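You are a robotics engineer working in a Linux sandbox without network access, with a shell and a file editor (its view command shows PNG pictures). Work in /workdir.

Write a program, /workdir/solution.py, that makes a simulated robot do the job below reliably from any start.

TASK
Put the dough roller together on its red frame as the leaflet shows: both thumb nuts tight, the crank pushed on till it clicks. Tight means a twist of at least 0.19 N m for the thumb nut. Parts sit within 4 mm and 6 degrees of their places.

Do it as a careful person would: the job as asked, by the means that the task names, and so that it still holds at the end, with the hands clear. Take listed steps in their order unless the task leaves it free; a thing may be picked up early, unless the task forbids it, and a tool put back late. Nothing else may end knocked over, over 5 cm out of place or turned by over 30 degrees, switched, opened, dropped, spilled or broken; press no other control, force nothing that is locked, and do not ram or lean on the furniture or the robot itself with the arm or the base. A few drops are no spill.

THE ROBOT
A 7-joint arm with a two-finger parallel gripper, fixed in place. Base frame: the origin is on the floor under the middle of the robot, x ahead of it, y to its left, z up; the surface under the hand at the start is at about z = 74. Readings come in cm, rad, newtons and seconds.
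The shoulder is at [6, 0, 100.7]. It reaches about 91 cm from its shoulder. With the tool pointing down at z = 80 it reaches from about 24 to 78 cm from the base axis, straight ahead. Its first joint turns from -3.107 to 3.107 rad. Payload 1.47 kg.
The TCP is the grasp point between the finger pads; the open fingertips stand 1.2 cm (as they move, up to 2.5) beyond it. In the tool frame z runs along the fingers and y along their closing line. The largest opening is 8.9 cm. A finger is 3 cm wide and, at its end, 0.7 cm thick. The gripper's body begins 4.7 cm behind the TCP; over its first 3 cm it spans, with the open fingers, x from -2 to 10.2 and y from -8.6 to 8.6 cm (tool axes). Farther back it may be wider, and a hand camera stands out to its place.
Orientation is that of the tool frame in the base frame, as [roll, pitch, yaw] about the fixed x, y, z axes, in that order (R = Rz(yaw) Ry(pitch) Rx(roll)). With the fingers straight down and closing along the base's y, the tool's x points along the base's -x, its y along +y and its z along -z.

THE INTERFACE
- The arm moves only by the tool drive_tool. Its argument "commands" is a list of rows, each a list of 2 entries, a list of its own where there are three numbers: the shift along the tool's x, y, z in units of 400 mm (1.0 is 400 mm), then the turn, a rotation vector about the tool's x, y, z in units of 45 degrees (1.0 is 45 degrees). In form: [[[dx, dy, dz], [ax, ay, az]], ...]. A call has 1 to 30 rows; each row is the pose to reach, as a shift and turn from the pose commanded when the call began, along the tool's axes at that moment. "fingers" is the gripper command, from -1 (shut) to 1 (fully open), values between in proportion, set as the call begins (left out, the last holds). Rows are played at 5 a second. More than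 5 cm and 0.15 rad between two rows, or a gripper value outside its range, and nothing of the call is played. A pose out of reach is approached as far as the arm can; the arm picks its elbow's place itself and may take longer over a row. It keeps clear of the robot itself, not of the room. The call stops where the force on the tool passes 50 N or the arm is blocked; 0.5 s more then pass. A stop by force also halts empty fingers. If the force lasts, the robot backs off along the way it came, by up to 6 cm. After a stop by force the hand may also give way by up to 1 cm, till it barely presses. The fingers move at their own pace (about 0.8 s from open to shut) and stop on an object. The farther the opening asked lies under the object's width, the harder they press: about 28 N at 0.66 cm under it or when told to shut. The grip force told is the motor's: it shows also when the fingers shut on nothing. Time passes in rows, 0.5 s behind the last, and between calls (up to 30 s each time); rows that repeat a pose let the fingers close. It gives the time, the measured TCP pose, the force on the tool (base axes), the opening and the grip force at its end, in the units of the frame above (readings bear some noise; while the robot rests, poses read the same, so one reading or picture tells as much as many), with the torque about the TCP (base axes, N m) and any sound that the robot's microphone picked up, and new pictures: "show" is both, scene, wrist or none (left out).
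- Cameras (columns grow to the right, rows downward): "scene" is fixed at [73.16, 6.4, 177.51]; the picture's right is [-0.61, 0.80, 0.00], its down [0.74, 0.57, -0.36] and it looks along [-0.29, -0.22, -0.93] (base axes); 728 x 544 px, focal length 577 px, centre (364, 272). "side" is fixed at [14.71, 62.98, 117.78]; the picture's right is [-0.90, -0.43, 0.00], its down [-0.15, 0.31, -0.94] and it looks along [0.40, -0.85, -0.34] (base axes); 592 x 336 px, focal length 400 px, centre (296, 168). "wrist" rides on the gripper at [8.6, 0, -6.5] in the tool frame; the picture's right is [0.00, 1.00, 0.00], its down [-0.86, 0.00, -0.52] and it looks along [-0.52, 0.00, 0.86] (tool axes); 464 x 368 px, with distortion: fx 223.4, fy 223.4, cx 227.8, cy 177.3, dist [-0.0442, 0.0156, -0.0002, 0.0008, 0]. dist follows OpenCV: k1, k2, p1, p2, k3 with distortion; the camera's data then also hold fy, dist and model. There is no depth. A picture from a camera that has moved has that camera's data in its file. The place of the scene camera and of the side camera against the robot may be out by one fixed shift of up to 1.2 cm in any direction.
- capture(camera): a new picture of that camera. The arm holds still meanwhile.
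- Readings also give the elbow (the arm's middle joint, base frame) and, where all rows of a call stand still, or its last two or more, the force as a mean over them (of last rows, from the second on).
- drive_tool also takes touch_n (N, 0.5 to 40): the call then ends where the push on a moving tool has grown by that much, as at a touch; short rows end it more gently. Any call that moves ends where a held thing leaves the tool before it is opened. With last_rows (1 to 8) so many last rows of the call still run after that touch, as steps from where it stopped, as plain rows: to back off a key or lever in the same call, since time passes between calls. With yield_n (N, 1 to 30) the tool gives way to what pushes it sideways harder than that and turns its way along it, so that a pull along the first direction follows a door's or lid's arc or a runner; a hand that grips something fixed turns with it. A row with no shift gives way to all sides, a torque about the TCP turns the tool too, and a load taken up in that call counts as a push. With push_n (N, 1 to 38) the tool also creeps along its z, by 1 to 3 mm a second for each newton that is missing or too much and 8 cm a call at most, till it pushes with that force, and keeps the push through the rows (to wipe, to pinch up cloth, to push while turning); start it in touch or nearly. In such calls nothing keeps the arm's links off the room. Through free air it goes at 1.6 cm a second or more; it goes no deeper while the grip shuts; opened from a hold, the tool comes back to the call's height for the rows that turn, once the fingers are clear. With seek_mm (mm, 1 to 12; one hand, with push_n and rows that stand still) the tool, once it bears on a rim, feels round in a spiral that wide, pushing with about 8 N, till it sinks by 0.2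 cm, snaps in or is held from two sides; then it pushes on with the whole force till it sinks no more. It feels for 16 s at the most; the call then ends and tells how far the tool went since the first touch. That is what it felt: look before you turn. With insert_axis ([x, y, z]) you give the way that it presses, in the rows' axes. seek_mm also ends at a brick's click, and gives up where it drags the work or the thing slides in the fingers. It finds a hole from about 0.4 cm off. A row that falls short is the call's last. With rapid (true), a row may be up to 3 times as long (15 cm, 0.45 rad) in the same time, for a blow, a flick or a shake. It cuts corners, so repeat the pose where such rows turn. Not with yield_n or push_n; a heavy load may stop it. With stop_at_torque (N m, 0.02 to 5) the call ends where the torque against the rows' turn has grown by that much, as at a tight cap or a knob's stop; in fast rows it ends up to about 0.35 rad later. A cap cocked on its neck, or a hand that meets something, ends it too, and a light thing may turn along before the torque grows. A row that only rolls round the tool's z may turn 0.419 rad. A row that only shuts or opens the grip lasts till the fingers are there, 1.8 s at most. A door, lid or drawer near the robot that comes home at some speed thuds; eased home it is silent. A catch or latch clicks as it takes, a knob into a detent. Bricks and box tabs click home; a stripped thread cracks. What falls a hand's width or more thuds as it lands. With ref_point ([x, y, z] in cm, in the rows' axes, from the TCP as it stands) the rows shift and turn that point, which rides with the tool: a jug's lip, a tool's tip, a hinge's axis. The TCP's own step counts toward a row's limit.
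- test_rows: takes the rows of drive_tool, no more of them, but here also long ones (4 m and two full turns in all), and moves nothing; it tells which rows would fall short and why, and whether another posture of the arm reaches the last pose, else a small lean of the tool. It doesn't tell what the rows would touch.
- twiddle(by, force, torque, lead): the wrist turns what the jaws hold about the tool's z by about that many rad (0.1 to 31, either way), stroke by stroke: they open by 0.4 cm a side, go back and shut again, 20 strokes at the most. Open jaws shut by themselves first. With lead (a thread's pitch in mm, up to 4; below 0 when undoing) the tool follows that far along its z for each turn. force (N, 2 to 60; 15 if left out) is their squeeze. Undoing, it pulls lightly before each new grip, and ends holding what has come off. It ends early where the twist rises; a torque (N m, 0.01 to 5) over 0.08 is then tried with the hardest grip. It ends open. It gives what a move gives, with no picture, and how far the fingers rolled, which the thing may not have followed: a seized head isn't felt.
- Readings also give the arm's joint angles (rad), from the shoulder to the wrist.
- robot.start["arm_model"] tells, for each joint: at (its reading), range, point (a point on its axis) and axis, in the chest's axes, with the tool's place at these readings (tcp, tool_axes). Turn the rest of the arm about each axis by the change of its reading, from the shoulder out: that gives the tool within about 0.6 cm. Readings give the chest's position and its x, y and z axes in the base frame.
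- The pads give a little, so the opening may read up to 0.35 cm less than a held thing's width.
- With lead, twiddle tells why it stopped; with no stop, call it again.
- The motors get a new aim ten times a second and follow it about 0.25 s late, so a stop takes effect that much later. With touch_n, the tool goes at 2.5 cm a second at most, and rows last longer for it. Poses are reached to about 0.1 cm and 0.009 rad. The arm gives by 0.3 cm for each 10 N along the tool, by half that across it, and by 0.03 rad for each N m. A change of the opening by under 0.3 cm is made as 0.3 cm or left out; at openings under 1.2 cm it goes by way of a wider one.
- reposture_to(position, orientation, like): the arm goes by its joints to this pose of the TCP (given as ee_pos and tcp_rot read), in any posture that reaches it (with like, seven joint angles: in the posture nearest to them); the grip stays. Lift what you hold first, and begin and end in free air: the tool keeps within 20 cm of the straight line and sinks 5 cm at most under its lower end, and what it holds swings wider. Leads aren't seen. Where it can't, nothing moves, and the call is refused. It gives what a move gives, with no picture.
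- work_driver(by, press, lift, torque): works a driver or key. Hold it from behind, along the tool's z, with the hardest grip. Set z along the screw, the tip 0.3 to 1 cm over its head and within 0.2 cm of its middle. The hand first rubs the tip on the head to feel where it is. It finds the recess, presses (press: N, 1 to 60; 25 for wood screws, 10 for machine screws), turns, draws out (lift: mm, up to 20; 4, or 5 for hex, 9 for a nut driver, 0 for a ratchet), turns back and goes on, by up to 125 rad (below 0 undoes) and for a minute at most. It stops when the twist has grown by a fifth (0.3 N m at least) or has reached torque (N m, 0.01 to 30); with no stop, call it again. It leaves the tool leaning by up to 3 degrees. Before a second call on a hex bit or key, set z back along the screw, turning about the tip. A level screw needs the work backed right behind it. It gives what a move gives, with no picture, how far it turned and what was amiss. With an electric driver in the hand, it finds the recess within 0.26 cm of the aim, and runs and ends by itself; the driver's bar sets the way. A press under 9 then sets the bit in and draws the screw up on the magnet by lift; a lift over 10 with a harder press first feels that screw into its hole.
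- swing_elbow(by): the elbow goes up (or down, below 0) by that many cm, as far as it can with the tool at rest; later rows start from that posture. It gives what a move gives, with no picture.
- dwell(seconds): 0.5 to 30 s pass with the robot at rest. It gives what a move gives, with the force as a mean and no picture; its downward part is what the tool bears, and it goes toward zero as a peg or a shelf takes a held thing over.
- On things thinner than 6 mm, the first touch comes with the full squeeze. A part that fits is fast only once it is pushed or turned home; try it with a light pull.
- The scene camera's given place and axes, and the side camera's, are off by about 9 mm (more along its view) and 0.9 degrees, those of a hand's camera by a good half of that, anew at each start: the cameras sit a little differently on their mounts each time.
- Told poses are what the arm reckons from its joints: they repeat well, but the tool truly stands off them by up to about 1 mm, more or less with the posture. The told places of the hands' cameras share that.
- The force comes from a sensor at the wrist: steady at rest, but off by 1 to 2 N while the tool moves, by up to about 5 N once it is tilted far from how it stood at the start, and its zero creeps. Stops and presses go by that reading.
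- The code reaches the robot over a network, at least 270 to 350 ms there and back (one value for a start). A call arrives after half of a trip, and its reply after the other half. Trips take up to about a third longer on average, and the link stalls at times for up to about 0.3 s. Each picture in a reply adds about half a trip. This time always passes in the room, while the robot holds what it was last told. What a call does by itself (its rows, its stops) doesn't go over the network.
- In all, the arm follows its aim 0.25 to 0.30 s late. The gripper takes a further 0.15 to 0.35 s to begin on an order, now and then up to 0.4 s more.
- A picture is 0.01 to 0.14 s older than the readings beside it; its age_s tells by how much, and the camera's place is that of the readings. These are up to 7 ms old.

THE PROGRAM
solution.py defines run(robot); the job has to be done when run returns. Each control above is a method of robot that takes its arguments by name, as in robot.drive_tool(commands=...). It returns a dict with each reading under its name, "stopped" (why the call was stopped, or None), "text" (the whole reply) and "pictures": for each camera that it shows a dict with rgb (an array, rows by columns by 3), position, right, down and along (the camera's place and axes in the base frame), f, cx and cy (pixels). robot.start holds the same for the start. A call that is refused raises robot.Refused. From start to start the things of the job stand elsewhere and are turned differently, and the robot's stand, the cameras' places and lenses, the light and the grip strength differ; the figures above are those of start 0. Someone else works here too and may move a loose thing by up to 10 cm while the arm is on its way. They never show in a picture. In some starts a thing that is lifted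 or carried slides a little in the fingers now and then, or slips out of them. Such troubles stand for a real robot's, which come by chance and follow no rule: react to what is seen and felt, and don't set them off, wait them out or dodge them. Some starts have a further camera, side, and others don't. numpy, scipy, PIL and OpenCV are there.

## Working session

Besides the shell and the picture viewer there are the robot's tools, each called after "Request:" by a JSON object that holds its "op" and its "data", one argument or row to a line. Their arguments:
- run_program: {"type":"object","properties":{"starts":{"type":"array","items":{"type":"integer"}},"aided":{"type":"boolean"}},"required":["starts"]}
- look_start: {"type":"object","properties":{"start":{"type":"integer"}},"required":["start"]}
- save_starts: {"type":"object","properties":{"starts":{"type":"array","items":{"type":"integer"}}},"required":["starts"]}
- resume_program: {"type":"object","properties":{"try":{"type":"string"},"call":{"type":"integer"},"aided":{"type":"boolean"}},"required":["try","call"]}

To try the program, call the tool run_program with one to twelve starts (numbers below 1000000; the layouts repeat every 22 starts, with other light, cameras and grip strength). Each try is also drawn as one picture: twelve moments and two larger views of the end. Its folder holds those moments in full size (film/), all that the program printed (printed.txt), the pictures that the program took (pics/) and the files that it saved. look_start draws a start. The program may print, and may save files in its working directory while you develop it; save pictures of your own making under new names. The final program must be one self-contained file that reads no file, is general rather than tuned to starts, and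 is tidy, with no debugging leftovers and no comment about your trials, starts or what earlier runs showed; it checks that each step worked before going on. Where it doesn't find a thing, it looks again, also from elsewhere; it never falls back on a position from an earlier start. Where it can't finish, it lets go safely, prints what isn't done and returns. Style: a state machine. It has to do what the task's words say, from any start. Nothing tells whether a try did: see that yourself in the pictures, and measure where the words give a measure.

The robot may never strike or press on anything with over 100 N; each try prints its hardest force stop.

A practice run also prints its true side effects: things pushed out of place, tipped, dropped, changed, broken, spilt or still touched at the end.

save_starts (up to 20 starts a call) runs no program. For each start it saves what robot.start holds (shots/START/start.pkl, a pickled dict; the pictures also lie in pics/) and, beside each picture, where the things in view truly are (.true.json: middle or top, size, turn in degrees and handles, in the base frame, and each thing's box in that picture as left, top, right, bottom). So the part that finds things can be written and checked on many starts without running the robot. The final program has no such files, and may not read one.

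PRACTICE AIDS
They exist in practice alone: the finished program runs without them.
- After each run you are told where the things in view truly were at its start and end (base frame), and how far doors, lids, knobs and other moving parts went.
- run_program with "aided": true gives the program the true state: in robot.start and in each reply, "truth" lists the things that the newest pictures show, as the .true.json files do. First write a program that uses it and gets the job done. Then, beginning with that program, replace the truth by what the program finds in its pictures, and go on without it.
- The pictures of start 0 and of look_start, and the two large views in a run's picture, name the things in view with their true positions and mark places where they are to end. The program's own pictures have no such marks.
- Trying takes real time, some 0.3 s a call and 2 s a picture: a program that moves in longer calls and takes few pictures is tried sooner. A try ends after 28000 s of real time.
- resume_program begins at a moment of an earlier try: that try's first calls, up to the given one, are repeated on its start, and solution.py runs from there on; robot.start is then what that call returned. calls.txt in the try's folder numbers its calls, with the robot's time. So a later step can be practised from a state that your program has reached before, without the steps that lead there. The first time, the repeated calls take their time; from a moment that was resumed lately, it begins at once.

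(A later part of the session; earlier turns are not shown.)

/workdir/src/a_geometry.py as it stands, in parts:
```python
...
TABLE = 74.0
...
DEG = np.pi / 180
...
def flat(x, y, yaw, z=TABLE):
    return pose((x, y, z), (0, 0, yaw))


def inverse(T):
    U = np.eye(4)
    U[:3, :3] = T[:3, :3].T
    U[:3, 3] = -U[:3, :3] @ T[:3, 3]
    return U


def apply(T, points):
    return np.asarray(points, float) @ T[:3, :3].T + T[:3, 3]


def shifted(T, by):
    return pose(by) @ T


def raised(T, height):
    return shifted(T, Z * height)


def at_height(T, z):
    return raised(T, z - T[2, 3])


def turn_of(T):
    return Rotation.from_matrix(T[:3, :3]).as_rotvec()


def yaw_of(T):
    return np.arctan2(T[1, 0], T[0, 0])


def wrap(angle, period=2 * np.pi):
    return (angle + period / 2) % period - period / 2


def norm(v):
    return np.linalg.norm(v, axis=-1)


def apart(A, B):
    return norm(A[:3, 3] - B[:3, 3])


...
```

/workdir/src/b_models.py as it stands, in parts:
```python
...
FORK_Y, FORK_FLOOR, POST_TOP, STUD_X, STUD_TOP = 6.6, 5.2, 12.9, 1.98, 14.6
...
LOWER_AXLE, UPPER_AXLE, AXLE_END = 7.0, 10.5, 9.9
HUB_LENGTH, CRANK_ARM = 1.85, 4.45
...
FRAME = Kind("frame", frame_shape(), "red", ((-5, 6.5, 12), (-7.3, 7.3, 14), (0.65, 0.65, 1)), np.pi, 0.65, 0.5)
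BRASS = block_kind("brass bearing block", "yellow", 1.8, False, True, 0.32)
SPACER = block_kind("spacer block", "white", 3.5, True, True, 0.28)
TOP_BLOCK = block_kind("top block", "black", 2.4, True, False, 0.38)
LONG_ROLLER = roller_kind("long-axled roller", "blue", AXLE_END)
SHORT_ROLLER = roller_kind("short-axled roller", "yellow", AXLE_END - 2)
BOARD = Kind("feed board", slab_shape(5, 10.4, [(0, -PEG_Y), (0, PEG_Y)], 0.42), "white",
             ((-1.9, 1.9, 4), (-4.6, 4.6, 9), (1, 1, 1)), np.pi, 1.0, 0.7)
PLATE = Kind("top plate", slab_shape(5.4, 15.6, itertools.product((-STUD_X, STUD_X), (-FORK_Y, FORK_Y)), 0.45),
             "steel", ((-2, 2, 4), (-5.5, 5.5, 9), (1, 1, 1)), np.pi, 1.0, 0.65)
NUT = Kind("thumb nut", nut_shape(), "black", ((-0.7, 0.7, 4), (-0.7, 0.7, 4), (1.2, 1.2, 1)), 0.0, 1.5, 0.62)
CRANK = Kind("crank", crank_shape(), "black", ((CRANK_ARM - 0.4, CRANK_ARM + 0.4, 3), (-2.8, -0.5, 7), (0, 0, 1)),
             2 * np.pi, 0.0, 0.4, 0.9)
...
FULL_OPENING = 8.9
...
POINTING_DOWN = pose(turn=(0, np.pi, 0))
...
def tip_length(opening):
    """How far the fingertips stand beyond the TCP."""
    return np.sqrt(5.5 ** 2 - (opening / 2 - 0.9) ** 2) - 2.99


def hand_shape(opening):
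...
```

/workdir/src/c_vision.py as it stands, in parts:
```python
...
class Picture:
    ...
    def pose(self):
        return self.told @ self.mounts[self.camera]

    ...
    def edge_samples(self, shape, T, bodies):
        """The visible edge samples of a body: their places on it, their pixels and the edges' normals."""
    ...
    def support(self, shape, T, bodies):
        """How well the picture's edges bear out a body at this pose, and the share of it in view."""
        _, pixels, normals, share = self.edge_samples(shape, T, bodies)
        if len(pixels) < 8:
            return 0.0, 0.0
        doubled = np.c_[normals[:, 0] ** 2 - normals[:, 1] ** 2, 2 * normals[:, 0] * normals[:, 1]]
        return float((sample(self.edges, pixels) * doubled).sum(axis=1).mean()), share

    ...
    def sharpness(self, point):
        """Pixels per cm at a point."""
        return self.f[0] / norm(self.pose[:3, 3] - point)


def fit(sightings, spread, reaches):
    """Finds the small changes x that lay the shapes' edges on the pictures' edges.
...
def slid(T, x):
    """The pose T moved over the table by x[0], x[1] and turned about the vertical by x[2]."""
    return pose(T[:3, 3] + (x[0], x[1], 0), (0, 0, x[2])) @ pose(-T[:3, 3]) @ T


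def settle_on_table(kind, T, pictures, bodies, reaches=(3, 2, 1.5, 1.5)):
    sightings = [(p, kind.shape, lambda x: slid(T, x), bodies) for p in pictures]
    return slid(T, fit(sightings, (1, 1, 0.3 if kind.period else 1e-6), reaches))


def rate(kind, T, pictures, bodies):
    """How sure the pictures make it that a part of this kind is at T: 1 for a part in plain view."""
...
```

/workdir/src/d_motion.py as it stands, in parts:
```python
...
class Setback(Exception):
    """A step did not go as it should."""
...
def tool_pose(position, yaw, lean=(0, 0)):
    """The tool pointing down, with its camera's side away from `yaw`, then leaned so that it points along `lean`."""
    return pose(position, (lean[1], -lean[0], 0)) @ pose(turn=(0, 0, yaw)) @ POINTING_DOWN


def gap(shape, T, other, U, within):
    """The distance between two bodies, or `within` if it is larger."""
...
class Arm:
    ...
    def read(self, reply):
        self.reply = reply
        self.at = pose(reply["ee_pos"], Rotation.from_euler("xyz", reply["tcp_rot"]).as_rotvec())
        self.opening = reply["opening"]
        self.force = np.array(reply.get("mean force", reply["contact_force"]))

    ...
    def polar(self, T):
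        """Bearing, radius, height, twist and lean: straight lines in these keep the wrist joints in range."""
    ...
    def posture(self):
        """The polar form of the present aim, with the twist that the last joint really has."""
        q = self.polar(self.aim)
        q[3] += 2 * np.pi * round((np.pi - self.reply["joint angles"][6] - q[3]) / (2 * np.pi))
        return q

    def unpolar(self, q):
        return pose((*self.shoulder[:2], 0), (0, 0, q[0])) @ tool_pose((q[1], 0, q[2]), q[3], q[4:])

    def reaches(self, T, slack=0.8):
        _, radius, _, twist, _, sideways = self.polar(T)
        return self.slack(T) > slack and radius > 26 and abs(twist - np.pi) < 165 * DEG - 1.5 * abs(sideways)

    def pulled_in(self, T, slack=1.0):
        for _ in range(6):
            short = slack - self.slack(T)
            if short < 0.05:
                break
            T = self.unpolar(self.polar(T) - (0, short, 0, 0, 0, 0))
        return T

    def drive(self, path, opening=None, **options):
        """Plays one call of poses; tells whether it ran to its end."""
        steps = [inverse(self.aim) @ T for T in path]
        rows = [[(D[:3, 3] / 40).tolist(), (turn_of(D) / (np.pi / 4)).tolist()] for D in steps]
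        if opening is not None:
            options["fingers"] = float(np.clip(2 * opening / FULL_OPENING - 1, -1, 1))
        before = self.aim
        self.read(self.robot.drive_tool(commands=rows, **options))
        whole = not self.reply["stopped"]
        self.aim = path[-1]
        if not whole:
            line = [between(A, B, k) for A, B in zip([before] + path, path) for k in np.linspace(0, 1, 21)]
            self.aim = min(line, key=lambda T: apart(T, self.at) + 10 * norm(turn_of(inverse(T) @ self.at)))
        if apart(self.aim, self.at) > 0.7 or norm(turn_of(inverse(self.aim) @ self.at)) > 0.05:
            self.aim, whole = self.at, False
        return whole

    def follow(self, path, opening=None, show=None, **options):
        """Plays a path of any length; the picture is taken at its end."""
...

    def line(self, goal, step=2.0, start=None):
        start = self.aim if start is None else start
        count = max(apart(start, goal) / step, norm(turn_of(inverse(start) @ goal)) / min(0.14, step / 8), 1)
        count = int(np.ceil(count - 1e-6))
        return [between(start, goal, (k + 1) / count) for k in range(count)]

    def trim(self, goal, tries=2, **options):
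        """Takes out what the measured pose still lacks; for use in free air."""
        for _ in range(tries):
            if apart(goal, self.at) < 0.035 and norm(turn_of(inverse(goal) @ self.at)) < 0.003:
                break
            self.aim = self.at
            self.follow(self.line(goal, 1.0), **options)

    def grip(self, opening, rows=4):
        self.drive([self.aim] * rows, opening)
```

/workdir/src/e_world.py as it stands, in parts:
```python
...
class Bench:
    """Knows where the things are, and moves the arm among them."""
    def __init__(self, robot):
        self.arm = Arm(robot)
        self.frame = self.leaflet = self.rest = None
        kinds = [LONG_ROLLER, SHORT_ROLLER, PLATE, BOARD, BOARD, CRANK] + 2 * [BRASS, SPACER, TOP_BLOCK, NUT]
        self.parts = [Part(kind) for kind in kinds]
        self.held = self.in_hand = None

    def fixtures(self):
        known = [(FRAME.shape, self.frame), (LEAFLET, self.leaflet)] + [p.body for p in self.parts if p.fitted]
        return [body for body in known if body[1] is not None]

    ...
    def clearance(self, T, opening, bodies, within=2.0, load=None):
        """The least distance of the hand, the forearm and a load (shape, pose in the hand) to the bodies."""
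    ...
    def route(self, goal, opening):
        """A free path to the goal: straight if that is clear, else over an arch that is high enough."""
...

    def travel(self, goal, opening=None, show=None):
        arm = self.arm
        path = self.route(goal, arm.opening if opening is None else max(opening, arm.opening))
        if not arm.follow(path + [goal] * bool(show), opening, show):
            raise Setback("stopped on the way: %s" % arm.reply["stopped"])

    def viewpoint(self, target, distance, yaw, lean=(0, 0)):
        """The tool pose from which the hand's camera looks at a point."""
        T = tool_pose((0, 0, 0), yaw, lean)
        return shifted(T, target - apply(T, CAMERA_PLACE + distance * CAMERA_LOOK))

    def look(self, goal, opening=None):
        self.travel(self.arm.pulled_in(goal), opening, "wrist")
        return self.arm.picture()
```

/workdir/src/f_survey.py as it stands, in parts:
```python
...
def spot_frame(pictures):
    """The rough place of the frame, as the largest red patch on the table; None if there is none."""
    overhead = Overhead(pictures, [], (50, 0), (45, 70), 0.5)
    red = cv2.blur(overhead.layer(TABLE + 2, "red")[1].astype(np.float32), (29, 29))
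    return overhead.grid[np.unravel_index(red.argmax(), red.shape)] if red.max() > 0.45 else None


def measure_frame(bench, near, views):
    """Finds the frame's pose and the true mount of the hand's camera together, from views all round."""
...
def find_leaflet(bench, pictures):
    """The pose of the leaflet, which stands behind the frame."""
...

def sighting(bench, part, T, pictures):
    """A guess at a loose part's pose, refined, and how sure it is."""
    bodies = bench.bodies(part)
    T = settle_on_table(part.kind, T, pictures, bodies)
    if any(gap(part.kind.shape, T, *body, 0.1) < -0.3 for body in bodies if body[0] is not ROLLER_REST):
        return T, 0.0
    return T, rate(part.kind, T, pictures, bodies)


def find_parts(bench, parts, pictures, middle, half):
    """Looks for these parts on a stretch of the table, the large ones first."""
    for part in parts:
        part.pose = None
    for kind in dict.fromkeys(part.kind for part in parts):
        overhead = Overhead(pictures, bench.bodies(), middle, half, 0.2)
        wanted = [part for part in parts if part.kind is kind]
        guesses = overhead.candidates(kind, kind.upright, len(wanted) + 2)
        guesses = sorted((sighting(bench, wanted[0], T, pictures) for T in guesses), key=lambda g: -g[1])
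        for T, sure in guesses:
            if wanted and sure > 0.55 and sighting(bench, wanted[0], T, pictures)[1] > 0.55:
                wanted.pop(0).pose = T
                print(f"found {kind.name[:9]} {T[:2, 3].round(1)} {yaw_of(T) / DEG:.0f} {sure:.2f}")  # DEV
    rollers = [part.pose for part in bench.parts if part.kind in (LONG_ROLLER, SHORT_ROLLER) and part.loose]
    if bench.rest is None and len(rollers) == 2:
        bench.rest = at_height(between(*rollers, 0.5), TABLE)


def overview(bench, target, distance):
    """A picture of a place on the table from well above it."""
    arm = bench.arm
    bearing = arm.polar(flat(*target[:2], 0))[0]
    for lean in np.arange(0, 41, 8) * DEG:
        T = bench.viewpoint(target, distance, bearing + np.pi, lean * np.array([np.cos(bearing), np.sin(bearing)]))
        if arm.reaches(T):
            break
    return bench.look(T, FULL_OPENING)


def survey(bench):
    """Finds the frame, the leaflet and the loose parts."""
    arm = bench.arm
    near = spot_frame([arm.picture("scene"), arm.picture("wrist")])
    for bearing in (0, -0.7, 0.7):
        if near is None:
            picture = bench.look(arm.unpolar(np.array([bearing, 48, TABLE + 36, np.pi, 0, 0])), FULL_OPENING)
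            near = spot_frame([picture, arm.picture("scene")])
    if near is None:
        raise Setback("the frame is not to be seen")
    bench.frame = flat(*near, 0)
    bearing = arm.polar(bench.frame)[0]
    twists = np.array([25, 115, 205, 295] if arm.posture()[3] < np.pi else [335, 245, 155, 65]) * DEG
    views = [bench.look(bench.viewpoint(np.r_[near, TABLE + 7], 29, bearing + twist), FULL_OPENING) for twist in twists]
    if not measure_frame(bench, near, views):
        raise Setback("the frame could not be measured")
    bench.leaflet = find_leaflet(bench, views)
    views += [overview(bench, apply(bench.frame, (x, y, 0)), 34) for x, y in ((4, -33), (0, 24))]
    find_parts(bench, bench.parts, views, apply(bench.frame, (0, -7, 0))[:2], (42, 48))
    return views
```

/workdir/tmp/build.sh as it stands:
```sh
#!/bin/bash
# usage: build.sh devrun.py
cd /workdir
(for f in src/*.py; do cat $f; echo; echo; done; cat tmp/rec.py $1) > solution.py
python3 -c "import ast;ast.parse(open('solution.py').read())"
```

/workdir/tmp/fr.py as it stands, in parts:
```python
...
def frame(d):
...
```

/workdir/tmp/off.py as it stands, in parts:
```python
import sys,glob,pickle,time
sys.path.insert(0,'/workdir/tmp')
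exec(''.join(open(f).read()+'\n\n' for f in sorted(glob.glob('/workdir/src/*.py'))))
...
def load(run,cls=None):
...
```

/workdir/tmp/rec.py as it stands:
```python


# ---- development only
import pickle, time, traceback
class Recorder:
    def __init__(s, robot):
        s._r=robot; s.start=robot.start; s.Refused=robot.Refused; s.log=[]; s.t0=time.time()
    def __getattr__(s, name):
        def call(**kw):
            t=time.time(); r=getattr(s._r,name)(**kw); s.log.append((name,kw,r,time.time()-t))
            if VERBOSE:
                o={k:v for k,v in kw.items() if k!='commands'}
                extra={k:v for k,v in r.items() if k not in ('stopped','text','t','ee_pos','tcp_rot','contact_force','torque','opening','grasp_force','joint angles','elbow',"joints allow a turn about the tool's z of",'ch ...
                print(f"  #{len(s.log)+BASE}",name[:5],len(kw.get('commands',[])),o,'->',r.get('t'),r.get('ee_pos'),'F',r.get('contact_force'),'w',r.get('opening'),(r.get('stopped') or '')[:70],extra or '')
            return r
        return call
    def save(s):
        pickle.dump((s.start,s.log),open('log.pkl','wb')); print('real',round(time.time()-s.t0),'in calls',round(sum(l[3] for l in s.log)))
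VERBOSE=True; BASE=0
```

```bash
cd /workdir; cat > tmp/ed.py <<'E'
def sub(f,a,b,n=1):
    f='/workdir/src/'+f if '/' not in f else f
    s=open(f).read(); assert a in s,(f,a); open(f,'w').write(s.replace(a,b,n))
def cut(f,a,b,new):
    f='/workdir/src/'+f if '/' not in f else f
    s=open(f).read(); i=s.index(a); j=s.index(b,i+1) if b else len(s); open(f,'w').write(s[:i]+new+s[j:])
E
python3 - <<'E'
import sys; sys.path.insert(0,'/workdir/tmp')
from ed import *
sub('d_motion.py','''        whole = not self.reply["stopped"]
''','''        whole = not self.reply["stopped"] and not any(key.startswith("out of reach") for key in self.reply)
''')
sub('d_motion.py','''    def line(self''','''    def straighten(self, T):
        """Goes to a pose by the joints, into the posture with the elbow up."""
        bearing, _, _, twist, _, _ = self.polar(T)
        like = [float(bearing), 0.2, 0.0, 1.7, 0.0, 1.25, float(np.pi - twist)]
        orientation = Rotation.from_matrix(T[:3, :3]).as_euler("xyz").tolist()
        self.read(self.robot.reposture_to(position=T[:3, 3].tolist(), orientation=orientation, like=like))
        self.aim = T if apart(T, self.at) < 0.5 else self.at

    def line(self''')
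cut('e_world.py','    def travel(','    def viewpoint','''    def untangle(self, bearing, twist):
        """Brings the arm into its plain posture, high above the table."""
        arm, q = self.arm, self.arm.posture()
        if q[2] < TABLE + 29:
            arm.follow(arm.line(arm.pulled_in(at_height(arm.aim, TABLE + 30)), 4.0))
        arm.straighten(arm.unpolar(np.array([bearing, 46, TABLE + 32, twist, 0, 0])))

    def travel(self, goal, opening=None, show=None):
        arm = self.arm
        for _ in range(2):
            path = self.route(goal, arm.opening if opening is None else max(opening, arm.opening))
            if arm.follow(path + [goal] * bool(show), opening, show):
                return
            if arm.reply["stopped"]:
                break
            self.untangle(arm.polar(self.frame)[0], arm.polar(goal)[3])
        raise Setback("the arm was held up on its way")

''')
sub('f_survey.py','''    views = [bench.look(bench.viewpoint(np.r_[near''','''    if abs(arm.reply["joint angles"][2]) > 0.5:
        bench.untangle(bearing, twists[0])
    views = [bench.look(bench.viewpoint(np.r_[near''')
sub('f_survey.py','''def overview(''','''def refresh(bench, picture):
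    """Brings what is known of the loose parts in view up to date; those that have gone are sought nearby."""
    for part in bench.parts:
        if not part.loose or part is bench.held or picture.sharpness(part.pose[:3, 3]) < 6.5:
            continue
        bodies = bench.bodies(part)
        if picture.support(part.kind.shape, part.pose, bodies)[1] < 0.75:
            continue
        was = part.pose
        reach = max(3.0, 0.45 * picture.sharpness(was[:3, 3]))
        T, sure = sighting(bench, part, was, [picture], (reach, 3, 2, 1.5, 1.5))
        print(f"  see {part.kind.name[:9]} moved {apart(T, was):.2f} sure {sure:.2f}") if sure < 0.7 or apart(T, was) > 0.2 else 0  # DEV
        if sure > 0.5:
            part.pose = T
        elif picture.sharpness(was[:3, 3]) > 8:
            find_parts(bench, [part], [picture], was[:2, 3], (14, 14))


def overview(''')
sub('f_survey.py','def sighting(bench, part, T, pictures):','def sighting(bench, part, T, pictures, reaches=(3, 2, 1.5, 1.5)):')
sub('f_survey.py','T = settle_on_table(part.kind, T, pictures, bodies)','T = settle_on_table(part.kind, T, pictures, bodies, reaches)')
sub('c_vision.py','def settle_on_table(kind, T, pictures, bodies, reaches=(3, 2, 1.5, 1.5)):','def settle_on_table(kind, T, pictures, bodies, reaches):')
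sub('f_survey.py','''                print(f"found {kind.name[:9]} {T[:2, 3].round(1)} {yaw_of(T) / DEG:.0f} {sure:.2f}")  # DEV''','''                print(f"  found {kind.name[:9]} {T[:2, 3].round(1)} {yaw_of(T) / DEG:.0f} {sure:.2f}") if sure < 0.75 or len(parts) < 9 else 0  # DEV''')
E
cat > src/g_grasp.py <<'E'
# ---------------------------------------------------------------- taking and putting down

class Pinch:
    """A way to take a part: where the fingertips end on it, the tool's yaw and the width between the pads."""

    def __init__(self, tip, yaw, width):
        self.tip, self.yaw, self.width = np.array(tip, float), yaw, width

    def tool(self, lean=0.0, askew=0.0):
        """The tool's pose on the part, leaned about the closing line with the fingers' lower corners at the tip."""
        T = tool_pose((0, 0, 0), self.yaw + askew) @ pose(turn=(0, lean, 0))
        side = -np.sign(lean) * 1.5
        corner = apply(T, (side, 0, tip_length(self.width)))
        inward = apply(tool_pose((0, 0, 0), self.yaw + askew), (side, 0, 0)) * max(0.2, 1 - abs(lean) / (31 * DEG))
        return shifted(T, self.tip + inward - corner)


def both_ways(tip, yaw, width):
    return [Pinch(tip, yaw, width), Pinch(np.multiply(tip, (-1, -1, 1)), yaw + np.pi, width)]


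def all_round(tip, width):
    return [Pinch(tip, yaw * DEG, width) for yaw in range(0, 360, 15)]


FITTING_PINCHES = {
    BRASS: both_ways((0, 0, 0.6), 0, 1.9),
    SPACER: both_ways((0, 0, 2.15), 0, 1.9),
    TOP_BLOCK: both_ways((0, 0, 1.2), 0, 1.9),
    LONG_ROLLER: [Pinch((0, 1.0, -0.8), -np.pi / 2, 3.2)],
    SHORT_ROLLER: [Pinch((0, 1.0, -0.8), -np.pi / 2, 3.2)],
    BOARD: both_ways((0, -3.9, 0.25), -np.pi / 2, 5.0),
    PLATE: both_ways((0, 0, 0.2), np.pi / 2, 5.4),
    NUT: all_round((0, 0, 0.4), 2.6),
    CRANK: [Pinch((CRANK_ARM, -1.9, -0.65), np.pi / 2, 1.7)],
}
BLOCK_PINCHES = both_ways((0, 0, 0.25), 0, 1.9) + both_ways((0, 0, 0.25), np.pi / 2, 3.2)
ROLLER_PINCHES = [Pinch((0, 0.7, -0.8), v * np.pi / 2, 3.2) for v in (-1, 1)]
FETCHING_PINCHES = {
    BRASS: BLOCK_PINCHES, SPACER: BLOCK_PINCHES, TOP_BLOCK: BLOCK_PINCHES,
    LONG_ROLLER: ROLLER_PINCHES, SHORT_ROLLER: ROLLER_PINCHES,
    BOARD: [p for y in (0, -2, 2, -3.6) for p in both_ways((0, y, 0.15), np.pi / 2, 5.0)],
    PLATE: [p for y in (0, -2, 2, -4) for p in both_ways((0, y, 0.15), np.pi / 2, 5.4)],
    NUT: all_round((0, 0, 0.2), 2.6),
    CRANK: [Pinch((CRANK_ARM, -1.9, -0.7), v * np.pi / 2, 1.7) for v in (-1, 1)]
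    + [Pinch((0.2, HUB_LENGTH / 2, -0.7), yaw, HUB_LENGTH) for yaw in (0, np.pi)],
}


class Grasp:
    """A pinch made ready: the tool's pose on the part and the opening to come with."""

    def __init__(self, pinch, tool, opening, for_fitting):
        self.width, self.tool, self.opening, self.for_fitting = pinch.width, tool, opening, for_fitting


def approach_room(bench, part, T, opening):
    """The hand's least distance to other things on its way straight down to T."""
    bodies = bench.bodies(part)
    return min(bench.clearance(raised(T, height), opening, bodies, 1.0) for height in (0, 2.5, 5, 8))


def fitting_grasp(bench, part, where):
    """An upright grasp from which the part can be fitted, if it lies at `where`; or None."""
    arm = bench.arm
    twist_cost = lambda pinch: abs(arm.polar(where @ pinch.tool())[3] - np.pi)
    for spare, room in ((1.5, 0.7), (1.0, 0.35), (0.7, 0.2)):
        for pinch in sorted(FITTING_PINCHES[part.kind], key=twist_cost):
            T = where @ pinch.tool()
            if arm.reaches(T, 1.2) and approach_room(bench, part, T, pinch.width + spare) >= room:
                return Grasp(pinch, pinch.tool(), pinch.width + spare, True)
    return None


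def fetching_grasp(bench, part):
    """Any grasp that takes the part where it lies, as upright and as square as may be; or None."""
    arm, options = bench.arm, []
    askews = (0,) if part.kind is NUT else (0, -10, 10, -20, 20)
    for pinch, askew, lean in itertools.product(FETCHING_PINCHES[part.kind], askews, range(-48, 49, 4)):
        tool = pinch.tool(lean * DEG, askew * DEG)
        T = part.pose @ tool
        if arm.reaches(T):
            _, _, _, twist, outward, sideways = arm.polar(T)
            cost = abs(lean) + 1.2 * abs(askew) + 20 * abs(sideways) + 5 * abs(twist - np.pi) + 4 * norm(pinch.tip[:2])
            options.append((cost + 2 * pinch.width, pinch, tool, abs(askew) * DEG))
    for spare, room in ((1.3, 0.5), (0.7, 0.15)):
        for _, pinch, tool, askew in sorted(options, key=lambda option: option[0])[:120]:
            opening = min(pinch.width + spare + 3.2 * np.sin(askew), FULL_OPENING)
            T = part.pose @ tool
            if apply(T, hand_shape(opening).points)[:, 2].min() > TABLE - 0.05 \
                    and approach_room(bench, part, T, opening) >= room:
                return Grasp(pinch, tool, opening, False)
    return None


def pick(bench, part, grasp):
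    """Goes down on the part from above it, shuts the fingers and lifts it a little."""
    arm, T = bench.arm, part.pose @ grasp.tool
    if abs(arm.opening - grasp.opening) > 0.3:
        arm.grip(grasp.opening)
    arm.follow(arm.line(raised(T, 3.5)))
    if not arm.follow(arm.line(T, 0.5), touch_n=4):
        raise Setback("the fingers met something on their way down")
    arm.drive([T] * 5, 0, show="wrist")
    if not -0.5 < arm.opening - grasp.width < 0.3:
        raise Setback("the fingers did not get hold of the " + part.kind.name)
    bench.held, bench.in_hand, bench.width = part, inverse(grasp.tool), grasp.width
    centred = shifted(part.pose, arm.at[:3, 1] * ((arm.at[:3, 3] - T[:3, 3]) @ arm.at[:3, 1]))
    bench.in_hand = inverse(arm.at) @ centred
    if not grasp.for_fitting and part.kind.period:
        bench.in_hand = inverse(arm.at) @ slid(centred, (0, 0, wrap(yaw_of(T) - yaw_of(centred), np.pi / 2)))
    measure_hold(bench, arm.picture(), on_table=True)
    arm.follow(arm.line(arm.pulled_in(raised(T, 4), 0.6)))


def measure_hold(bench, picture, on_table=False):
    """Sees how the held part sits in the fingers; tells by how much that differs from what was thought."""
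    kind, was = bench.held.kind, bench.in_hand
    pads = pose((0, 0, tip_length(bench.width) - 0.6))
    if on_table:
        place = lambda x: slid(picture.tool @ was, x)
        spread = (0.1, 0.1, 0.03 if kind.period else 1e-6)
    else:
        place = lambda x: picture.tool @ pads @ pose(x[:3], x[3:]) @ inverse(pads) @ was
        spread = (0.2, 0.02, 0.1, 0.005, 0.05, 0.005)
    T = place(fit([(picture, kind.shape, place, [])], spread, (6, 4, 3, 2, 2)))
    sure = rate(kind, T, [picture], [])
    bench.in_hand = inverse(picture.tool) @ T
    D = inverse(pads) @ bench.in_hand @ inverse(was) @ pads
    print(f"  hold {D[:3, 3].round(2)} {(turn_of(D) / DEG).round(1)} sure {sure:.2f} w {bench.arm.opening}")  # DEV
    DEBUG.append((picture, [(kind.shape, T)]))  # DEV
    return D


def let_go(bench, spare=0.8, rise=5.0, show=None):
    """Opens the fingers a little and takes the hand straight up."""
    arm, part = bench.arm, bench.held
    part.pose, bench.held = arm.at @ bench.in_hand, None
    arm.grip(bench.width + spare, 5)
    arm.follow(arm.line(raised(arm.aim, rise), 1.5), show=show)


def free_spot(bench, part):
    """A pose on the table at which the held part can be put down, and then be taken for fitting."""
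    arm = bench.arm
    bodies, now = bench.bodies(part), arm.polar(part.pose @ inverse(bench.in_hand))
    level = at_height(flat(0, 0, yaw_of(part.pose)), TABLE) @ part.kind.upright
    spots = []
    for x, y, turn in itertools.product(np.arange(-24, 19, 2.5), np.arange(-48, 36, 2.5), (0, -25, 25, -60, 60)):
        place = apply(bench.frame, (x, y, 0))
        bearing, radius = arm.polar(pose(place))[:2]
        if 42 < radius < 69:
            cost = norm(place - part.pose[:3, 3]) + abs(turn) / 4 + max(0, 64 - radius) * abs(now[4]) * 3
            spots.append((cost, slid(level, (*place[:2], bearing - now[0] + turn * DEG))))
    for room in (2.5, 1.2):
        for _, spot in sorted(spots, key=lambda s: s[0]):
            T = spot @ inverse(bench.in_hand)
            if arm.reaches(T) and all(gap(part.kind.shape, spot, *body, room) >= room for body in bodies) \
                    and approach_room(bench, part, T, bench.width + 1.2) > 0.8 and fitting_grasp(bench, part, spot):
                return spot
    raise Setback("there is no free place on the table")


def put_down(bench):
    """Sets the held part on a free place of the table."""
    arm, part = bench.arm, bench.held
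    spot = free_spot(bench, part)
    measure_hold(bench, bench.look(raised(spot, 3) @ inverse(bench.in_hand)))
    T = spot @ inverse(bench.in_hand)
    arm.follow(arm.line(raised(T, 1.0)))
    arm.follow(arm.line(raised(T, -0.5), 0.25), touch_n=3)
    let_go(bench, 1.2)
    part.pose = spot
E
cat > src/h_fitting.py <<'E'
# ---------------------------------------------------------------- fitting the parts

class Step:
    """One step of the leaflet: a kind of part, its place on the frame and the tool's yaws there, the best first."""

    def __init__(self, kind, place, yaws, method):
        self.kind, self.place, self.yaws, self.method = kind, np.array(place, float), np.array(yaws) * DEG, method
        self.part = None


def seat_in_reach(bench, step):
    """The held part's seat in the frame's own axes, turned so that the arm can put it there."""
    for yaw in step.yaws:
        turn = yaw + yaw_of(bench.in_hand @ POINTING_DOWN @ POINTING_DOWN) if False else 0
        upright = inverse(tool_pose((0, 0, 0), yaw)) 
        turn = yaw_of(tool_pose((0, 0, 0), yaw) @ bench.in_hand)
        seat = pose(step.place, (0, 0, turn - wrap(turn, step.kind.period) if step.kind.period else turn))
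        if bench.arm.reaches(bench.frame @ seat @ inverse(bench.in_hand)):
            return seat
    raise Setback("the seat is out of reach")


def frame_in_view(bench, picture):
    """The frame's pose as this picture has it, which takes out what the arm errs by in this posture."""
    held = [(bench.held.kind.shape, picture.tool @ bench.in_hand)] if bench.held else []
    bodies = [part.body for part in bench.parts if part.fitted] + held
    x = fit([(picture, FRAME.shape, lambda x: slid(bench.frame, x), bodies)], (0.05, 0.05, 0.002), (3, 2, 1.5, 1.5))
    print(f"  frame {x[:2].round(2)} {x[2] / DEG:.2f}")  # DEV
    DEBUG[-1][1].append((FRAME.shape, slid(bench.frame, x)))  # DEV
    return slid(bench.frame, x)


def line_up(bench, seat, high, low):
    """Brings the held part over its seat, looks, and returns the tool's pose that would seat it."""
    arm = bench.arm
    bench.travel(raised(bench.frame @ seat, high) @ inverse(bench.in_hand))
    T = raised(bench.frame @ seat, low) @ inverse(bench.in_hand)
    arm.follow(arm.line(T, 1.0) + [T], show="wrist")
    picture = arm.picture()
    measure_hold(bench, picture)
    goal = frame_in_view(bench, picture) @ seat @ inverse(bench.in_hand)
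    arm.trim(raised(goal, low - 0.3))
    return goal


def lower(bench, goal, height, touch=4):
    """Lowers the tool to a height above the goal, or till it touches; tells the height reached."""
    arm = bench.arm
    start = raised(arm.aim, 0)
    arm.follow(arm.line(raised(start, goal[2, 3] + height - arm.at[2, 3]), 0.45), touch_n=touch)
    print(f"  lowered {(arm.at[:3, 3] - goal[:3, 3]).round(2)} want {height:.2f} F {arm.force}")  # DEV
    return arm.at[2, 3] - goal[2, 3]


def inspect(bench, step, seat):
    picture = bench.arm.picture()
    T = bench.frame @ seat
    bodies = [b for b in bench.fixtures()]
    place = lambda x: T @ pose(x[:3], x[3:])
    x = fit([(picture, step.kind.shape, place, bodies)], (0.1, 0.1, 0.3, 0.03, 0.03, 0.03), (5, 3, 2, 1.5))
    print(f"  seated {x[:3].round(2)} {(x[3:] / DEG).round(1)} sure {rate(step.kind, place(x), [picture], bodies):.2f}")  # DEV
    DEBUG.append((picture, [(step.kind.shape, place(x))]))  # DEV
    step.part.pose, step.part.fitted = T, True


def slide_in_block(bench, step):
    seat = seat_in_reach(bench, step)
    entry = POST_TOP - step.place[2]
    goal = line_up(bench, seat, entry + 3.2, entry + 0.7)
    lowest_tips = {BRASS: 7.75, SPACER: 9.0, TOP_BLOCK: 12.45}[step.kind]
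    height = max(0.0, TABLE + lowest_tips + tip_length(bench.width) - goal[2, 3])
    if lower(bench, goal, height) > height + 0.3:
        raise Setback("the block does not go into its fork")
    let_go(bench, 0.7, 3.0, "wrist")
    inspect(bench, step, seat)
    bench.arm.follow(bench.arm.line(at_height(bench.arm.aim, TABLE + 18.5), 3))


def lay_in_roller(bench, step):
    seat = seat_in_reach(bench, step)
    entry = STUD_TOP - step.place[2]
    goal = line_up(bench, seat, entry + 3.2, entry + 0.7)
    if lower(bench, goal, -0.2) > 0.3:
        raise Setback("the roller does not go into its bearings")
    let_go(bench, 0.9, 6.0, "wrist")
    inspect(bench, step, seat)
    bench.arm.follow(bench.arm.line(at_height(bench.arm.aim, TABLE + 18.5), 3))


def leaflet_steps():
    def blocks(kind, z):
        return [Step(kind, (0, y, z), (180, 0), slide_in_block) for y in (-FORK_Y, FORK_Y)]

    return [*blocks(BRASS, FORK_FLOOR), Step(LONG_ROLLER, (0, 0, LOWER_AXLE), (270,), lay_in_roller),
            *blocks(SPACER, LOWER_AXLE), Step(SHORT_ROLLER, (0, 0, UPPER_AXLE), (270,), lay_in_roller),
            *blocks(TOP_BLOCK, UPPER_AXLE)]
E
python3 - <<'E'
import sys; sys.path.insert(0,'/workdir/tmp')
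from ed import *
sub('h_fitting.py','''        turn = yaw + yaw_of(bench.in_hand @ POINTING_DOWN @ POINTING_DOWN) if False else 0
        upright = inverse(tool_pose((0, 0, 0), yaw)) 
''','')
sub('e_world.py','self.held = self.in_hand = None','self.held = self.in_hand = self.width = None')
E
cat >> tmp/rec.py <<'E'
DEBUG=[]
def dump_debug():
    for i,(p,bodies) in enumerate(DEBUG):
        sc=2; im=cv2.resize((255*(np.clip(p.rgb[...,::-1],0,255)/255)**.75).astype('u1'),None,fx=sc,fy=sc,interpolation=cv2.INTER_CUBIC)
        for k,(sh,T) in enumerate(bodies):
            _,px,_,_=p.edge_samples(sh,T,[b for b in bodies if b[1] is not T])
            for u,v in (px+.5)*sc-.5: cv2.circle(im,(int(round(u)),int(round(v))),0 if k else 1,(255,255,0) if k else (0,255,0),-1)
        cv2.imwrite(f'dbg{i:03d}.jpg',im)
E
cat > tmp/d2.py <<'E'
VERBOSE=False
def run(robot):
    robot=Recorder(robot); np.set_printoptions(suppress=True)
    try:
        b=Bench(robot); arm=b.arm
        survey(b)
        for step in leaflet_steps():
            for attempt in range(5):
                cands=[p for p in b.parts if p.kind is step.kind and p.loose]
                part=min(cands,key=lambda p:arm.polar(p.pose)[1])
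                g=fitting_grasp(b,part,part.pose) or fetching_grasp(b,part)
                print(step.kind.name,'#',len(robot.log),'t',arm.reply['t'],g.for_fitting,(arm.polar(part.pose@g.tool)*[1/DEG,1,1,1/DEG,1/DEG,1/DEG]).round(),round(g.opening,1))
                refresh(b,b.look(raised(part.pose@g.tool,6),g.opening))
                if part.pose is None or apart(raised(part.pose@g.tool,6),arm.aim)>1.5: continue
                pick(b,part,g)
                if not g.for_fitting: put_down(b); continue
                step.part=part
                step.method(b,step); break
    finally:
        robot.save(); dump_debug()
E
tmp/build.sh tmp/d2.py
cat > tmp/t4.py <<'E'
exec(open('/workdir/tmp/off.py').read())
DEBUG=[]
for run in sys.argv[1:]:
    b,pics,log=load(run)
    W=[p for p in pics if p.camera=='wrist'][1:7]
    c=spot_frame(pics[:2]); measure_frame(b,c,W[:4]); b.leaflet=find_leaflet(b,W[:4])
    t=time.time();find_parts(b,b.parts,W,apply(b.frame,(0,-7,0))[:2],(42,48));print(run,time.time()-t)
    for step in leaflet_steps():
        part=[p for p in b.parts if p.kind is step.kind and p.loose][0]
        t=time.time(); g=fitting_grasp(b,part,part.pose) or fetching_grasp(b,part)
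        print(step.kind.name,g.for_fitting,(b.arm.polar(part.pose@g.tool)*[1/DEG,1,1,1/DEG,1/DEG,1/DEG]).round(),round(g.opening,1),round(time.time()-t,1),end=' ')
        t=time.time(); print(len(b.route(raised(part.pose@g.tool,6),g.opening)),round(time.time()-t,1),end=' ')
        b.held=part;b.in_hand=inverse(g.tool);b.width=g.width
        if not g.for_fitting:
            t=time.time(); s=free_spot(b,part); print('spot',b.arm.polar(s)[:2],round(time.time()-t,1),end=' ')
        else:
            b.arm.aim=raised(part.pose@g.tool,4); b.arm.opening=g.width; b.arm.reply['joint angles'][6]=np.pi-b.arm.polar(b.arm.aim)[3]
            seat=seat_in_reach(b,step); t=time.time()
            goal=raised(b.frame@seat,16.1-seat[2,3]+(1.7 if 'roller' in part.kind.name else 0))@g.tool
            print(len(b.route(goal,g.width)),round(time.time()-t,1),end=' '); b.arm.aim=goal;b.arm.reply['joint angles'][6]=np.pi-b.arm.polar(b.arm.aim)[3]
        print(); b.held=None; part.fitted=True; part.pose=b.frame@pose(step.place)
E
python3 tmp/t4.py 010_start3 010_start21
```

```text
  found short-axl [50.3 -3.5] -20 0.67
010_start3 19.671634674072266
brass bearing block True [-42.  43.  77. 117.   0.   0.] 3.4 0.0 10 0.0 17 0.3 
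brass bearing block True [-39.  60.  77. 251.   0.   0.] 3.4 0.0 8 0.1 11 0.1 
long-axled roller True [  0.  38.  78. 248.   0.   0.] 4.7 0.0 11 0.1 12 0.2 
spacer block True [-41.  55.  79. 107.   0.   0.] 3.4 0.0 29 0.2 18 0.3 
spacer block True [-61.  49.  79. 244.   0.   0.] 2.9 0.0 9 0.0 13 0.3 
short-axled roller True [ -3.  45.  78. 253.   0.   0.] 4.7 0.0 12 0.1 11 0.1 
top block True [-61.  43.  78. 197.   0.   0.] 3.4 0.0 18 0.1 11 0.1 
top block True [-57.  66.  78. 185.  -0.  -0.] 3.4 0.0 9 0.0 16 0.2 
010_start21 20.710483074188232
brass bearing block True [-31.  66.  77. 219.   0.   0.] 3.4 0.0 25 0.1 9 0.1 Traceback (most recent call last):
  File "/workdir/tmp/t4.py", line 11, in <module>
    print(step.kind.name,g.for_fitting,(b.arm.polar(part.pose@g.tool)*[1/DEG,1,1,1/DEG,1/DEG,1/DEG]).round(),round(g.opening,1),round(time.time()-t,1),end=' ')
                         ^^^^^^^^^^^^^
AttributeError: 'NoneType' object has no attribute 'for_fitting'
```

```bash
cd /workdir; python3 - <<'E'
import sys; sys.path.insert(0,'/workdir/tmp')
from ed import *
sub('g_grasp.py','''BLOCK_PINCHES = both_ways((0, 0, 0.25), 0, 1.9) + both_ways((0, 0, 0.25), np.pi / 2, 3.2)''','''BLOCK_PINCHES = [p for z in (0.25, 0.9) for s in (0, -0.8, 0.8)
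                 for p in both_ways((s, 0, z), 0, 1.9) + both_ways((0, s / 2, z), np.pi / 2, 3.2)]''')
sub('g_grasp.py','NUT: all_round((0, 0, 0.2), 2.6),','NUT: all_round((0, 0, 0.2), 2.6) + all_round((0, 0, 0.85), 2.6),')
sub('g_grasp.py','4 * norm(pinch.tip[:2])','6 * norm(pinch.tip)')
sub('g_grasp.py','[:120]','[:400]')
sub('g_grasp.py','''    return min(bench.clearance(raised(T, height), opening, bodies, 1.0) for height in (0, 2.5, 5, 8))''','''    room = 1.0
    for height in (0, 2.5, 5, 8):
        room = bench.clearance(raised(T, height), opening, bodies, room) if room > 0 else room
    return room''')
E
python3 tmp/t4.py 010_start21 010_start19 009_start1 009_start4
```

```text
010_start21 20.892163276672363
brass bearing block True [-31.  66.  77. 219.   0.   0.] 3.4 0.0 25 0.1 9 0.2 
brass bearing block False [ -6.  70.  77. 217.  -3.  -2.] 4.5 0.8 9 0.1 spot [-0.233 49.862] 0.7 
long-axled roller True [ 17.  57.  78. 258.   0.   0.] 4.7 0.0 17 0.1 12 0.1 
spacer block True [-24.  60.  79. 223.   0.   0.] 3.4 0.0 14 0.1 6 0.1 
spacer block True [-32.  59.  79.  95.   0.   0.] 3.4 0.0 16 0.1 19 0.2 
short-axled roller True [ 16.  64.  78. 259.   0.   0.] 4.7 0.0 13 0.1 12 0.2 
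top block True [-20.  47.  78. 217.   0.   0.] 3.4 0.0 11 0.1 8 0.1 
top block False [-23.  82.  77. 204.  29.  13.] 3.2 0.4 10 0.1 spot [-0.477 68.663] 0.3 
010_start19 19.956578731536865
brass bearing block True [-21.  69.  77. 170.   0.   0.] 3.4 0.0 20 0.1 9 0.2 
brass bearing block True [-17.  45.  77. 200.   0.   0.] 3.4 0.0 7 0.1 9 0.2 
long-axled roller True [ 16.  51.  78. 229.   0.   0.] 4.7 0.0 11 0.1 13 0.2 
spacer block True [-34.  55.  79. 208.   0.   0.] 3.4 0.0 15 0.1 7 0.1 
spacer block True [-43.  62.  79. 119.   0.   0.] 3.4 0.0 14 0.1 19 0.3 
short-axled roller True [ 11.  57.  78. 234.   0.   0.] 4.7 0.0 9 0.0 12 0.2 
top block True [-12.  68.  78. 160.   0.   0.] 3.4 0.0 17 0.1 10 0.2 
top block False [-23.  75.  77. 223.   9.   8.] 4.5 0.5 8 0.1 spot [-0.397 68.661] 0.3 
009_start1 23.427905559539795
brass bearing block True [ -3.  51.  77. 142.   0.   0.] 3.4 0.0 21 0.2 11 0.2 
brass bearing block True [-31.  40.  77. 105.   0.   0.] 3.4 0.0 16 0.1 19 0.4 
long-axled roller True [  6.  36.  78. 247.   0.   0.] 4.7 0.0 12 0.1 12 0.2 
spacer block False [-27.  76.  77. 163.  11.  -4.] 3.2 0.5 20 0.1 spot [-0.48  68.517] 0.3 
spacer block True [-42.  61.  79.  92.   0.   0.] 3.4 0.0 33 0.2 22 0.3 
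short-axled roller True [  3.  43.  78. 253.   0.   0.] 4.7 0.0 12 0.1 11 0.2 
top block True [-47.  54.  78. 127.   0.   0.] 3.4 0.0 27 0.2 15 0.2 
top block False [-46.  73.  77. 192.   4.   1.] 3.2 0.5 9 0.1 spot [-0.795 68.859] 0.3 
009_start4 23.842471599578857
brass bearing block True [-28.  68.  77. 194.  -0.  -0.] 3.4 0.0 22 0.1 10 0.2 
brass bearing block True [-21.  59.  77. 134.   0.   0.] 3.4 0.0 13 0.1 14 0.3 
long-axled roller True [ 29.  46.  78. 210.   0.   0.] 4.7 0.0 10 0.1 13 0.2 
spacer block True [-28.  60.  79. 195.  -0.  -0.] 3.4 0.0 16 0.1 8 0.2 
spacer block True [-27.  37.  79. 187.  -0.  -0.] 3.4 0.0 7 0.0 11 0.3 
short-axled roller True [ 22.  50.  78. 216.   0.   0.] 4.7 0.0 10 0.1 11 0.1 
top block True [-33.  52.  78. 249.   0.   0.] 3.4 0.0 10 0.1 8 0.2 Traceback (most recent call last):
  File "/workdir/tmp/t4.py", line 9, in <module>
    part=[p for p in b.parts if p.kind is step.kind and p.loose][0]
         ~~~~~~~~~~~~~~~~~~~~~~~~~~~~~~~~~~~~~~~~~~~~~~~~~~~~~~~^^^
IndexError: list index out of range
```

```bash
cd /workdir; tmp/build.sh tmp/d2.py
```

```text
(no output)
```

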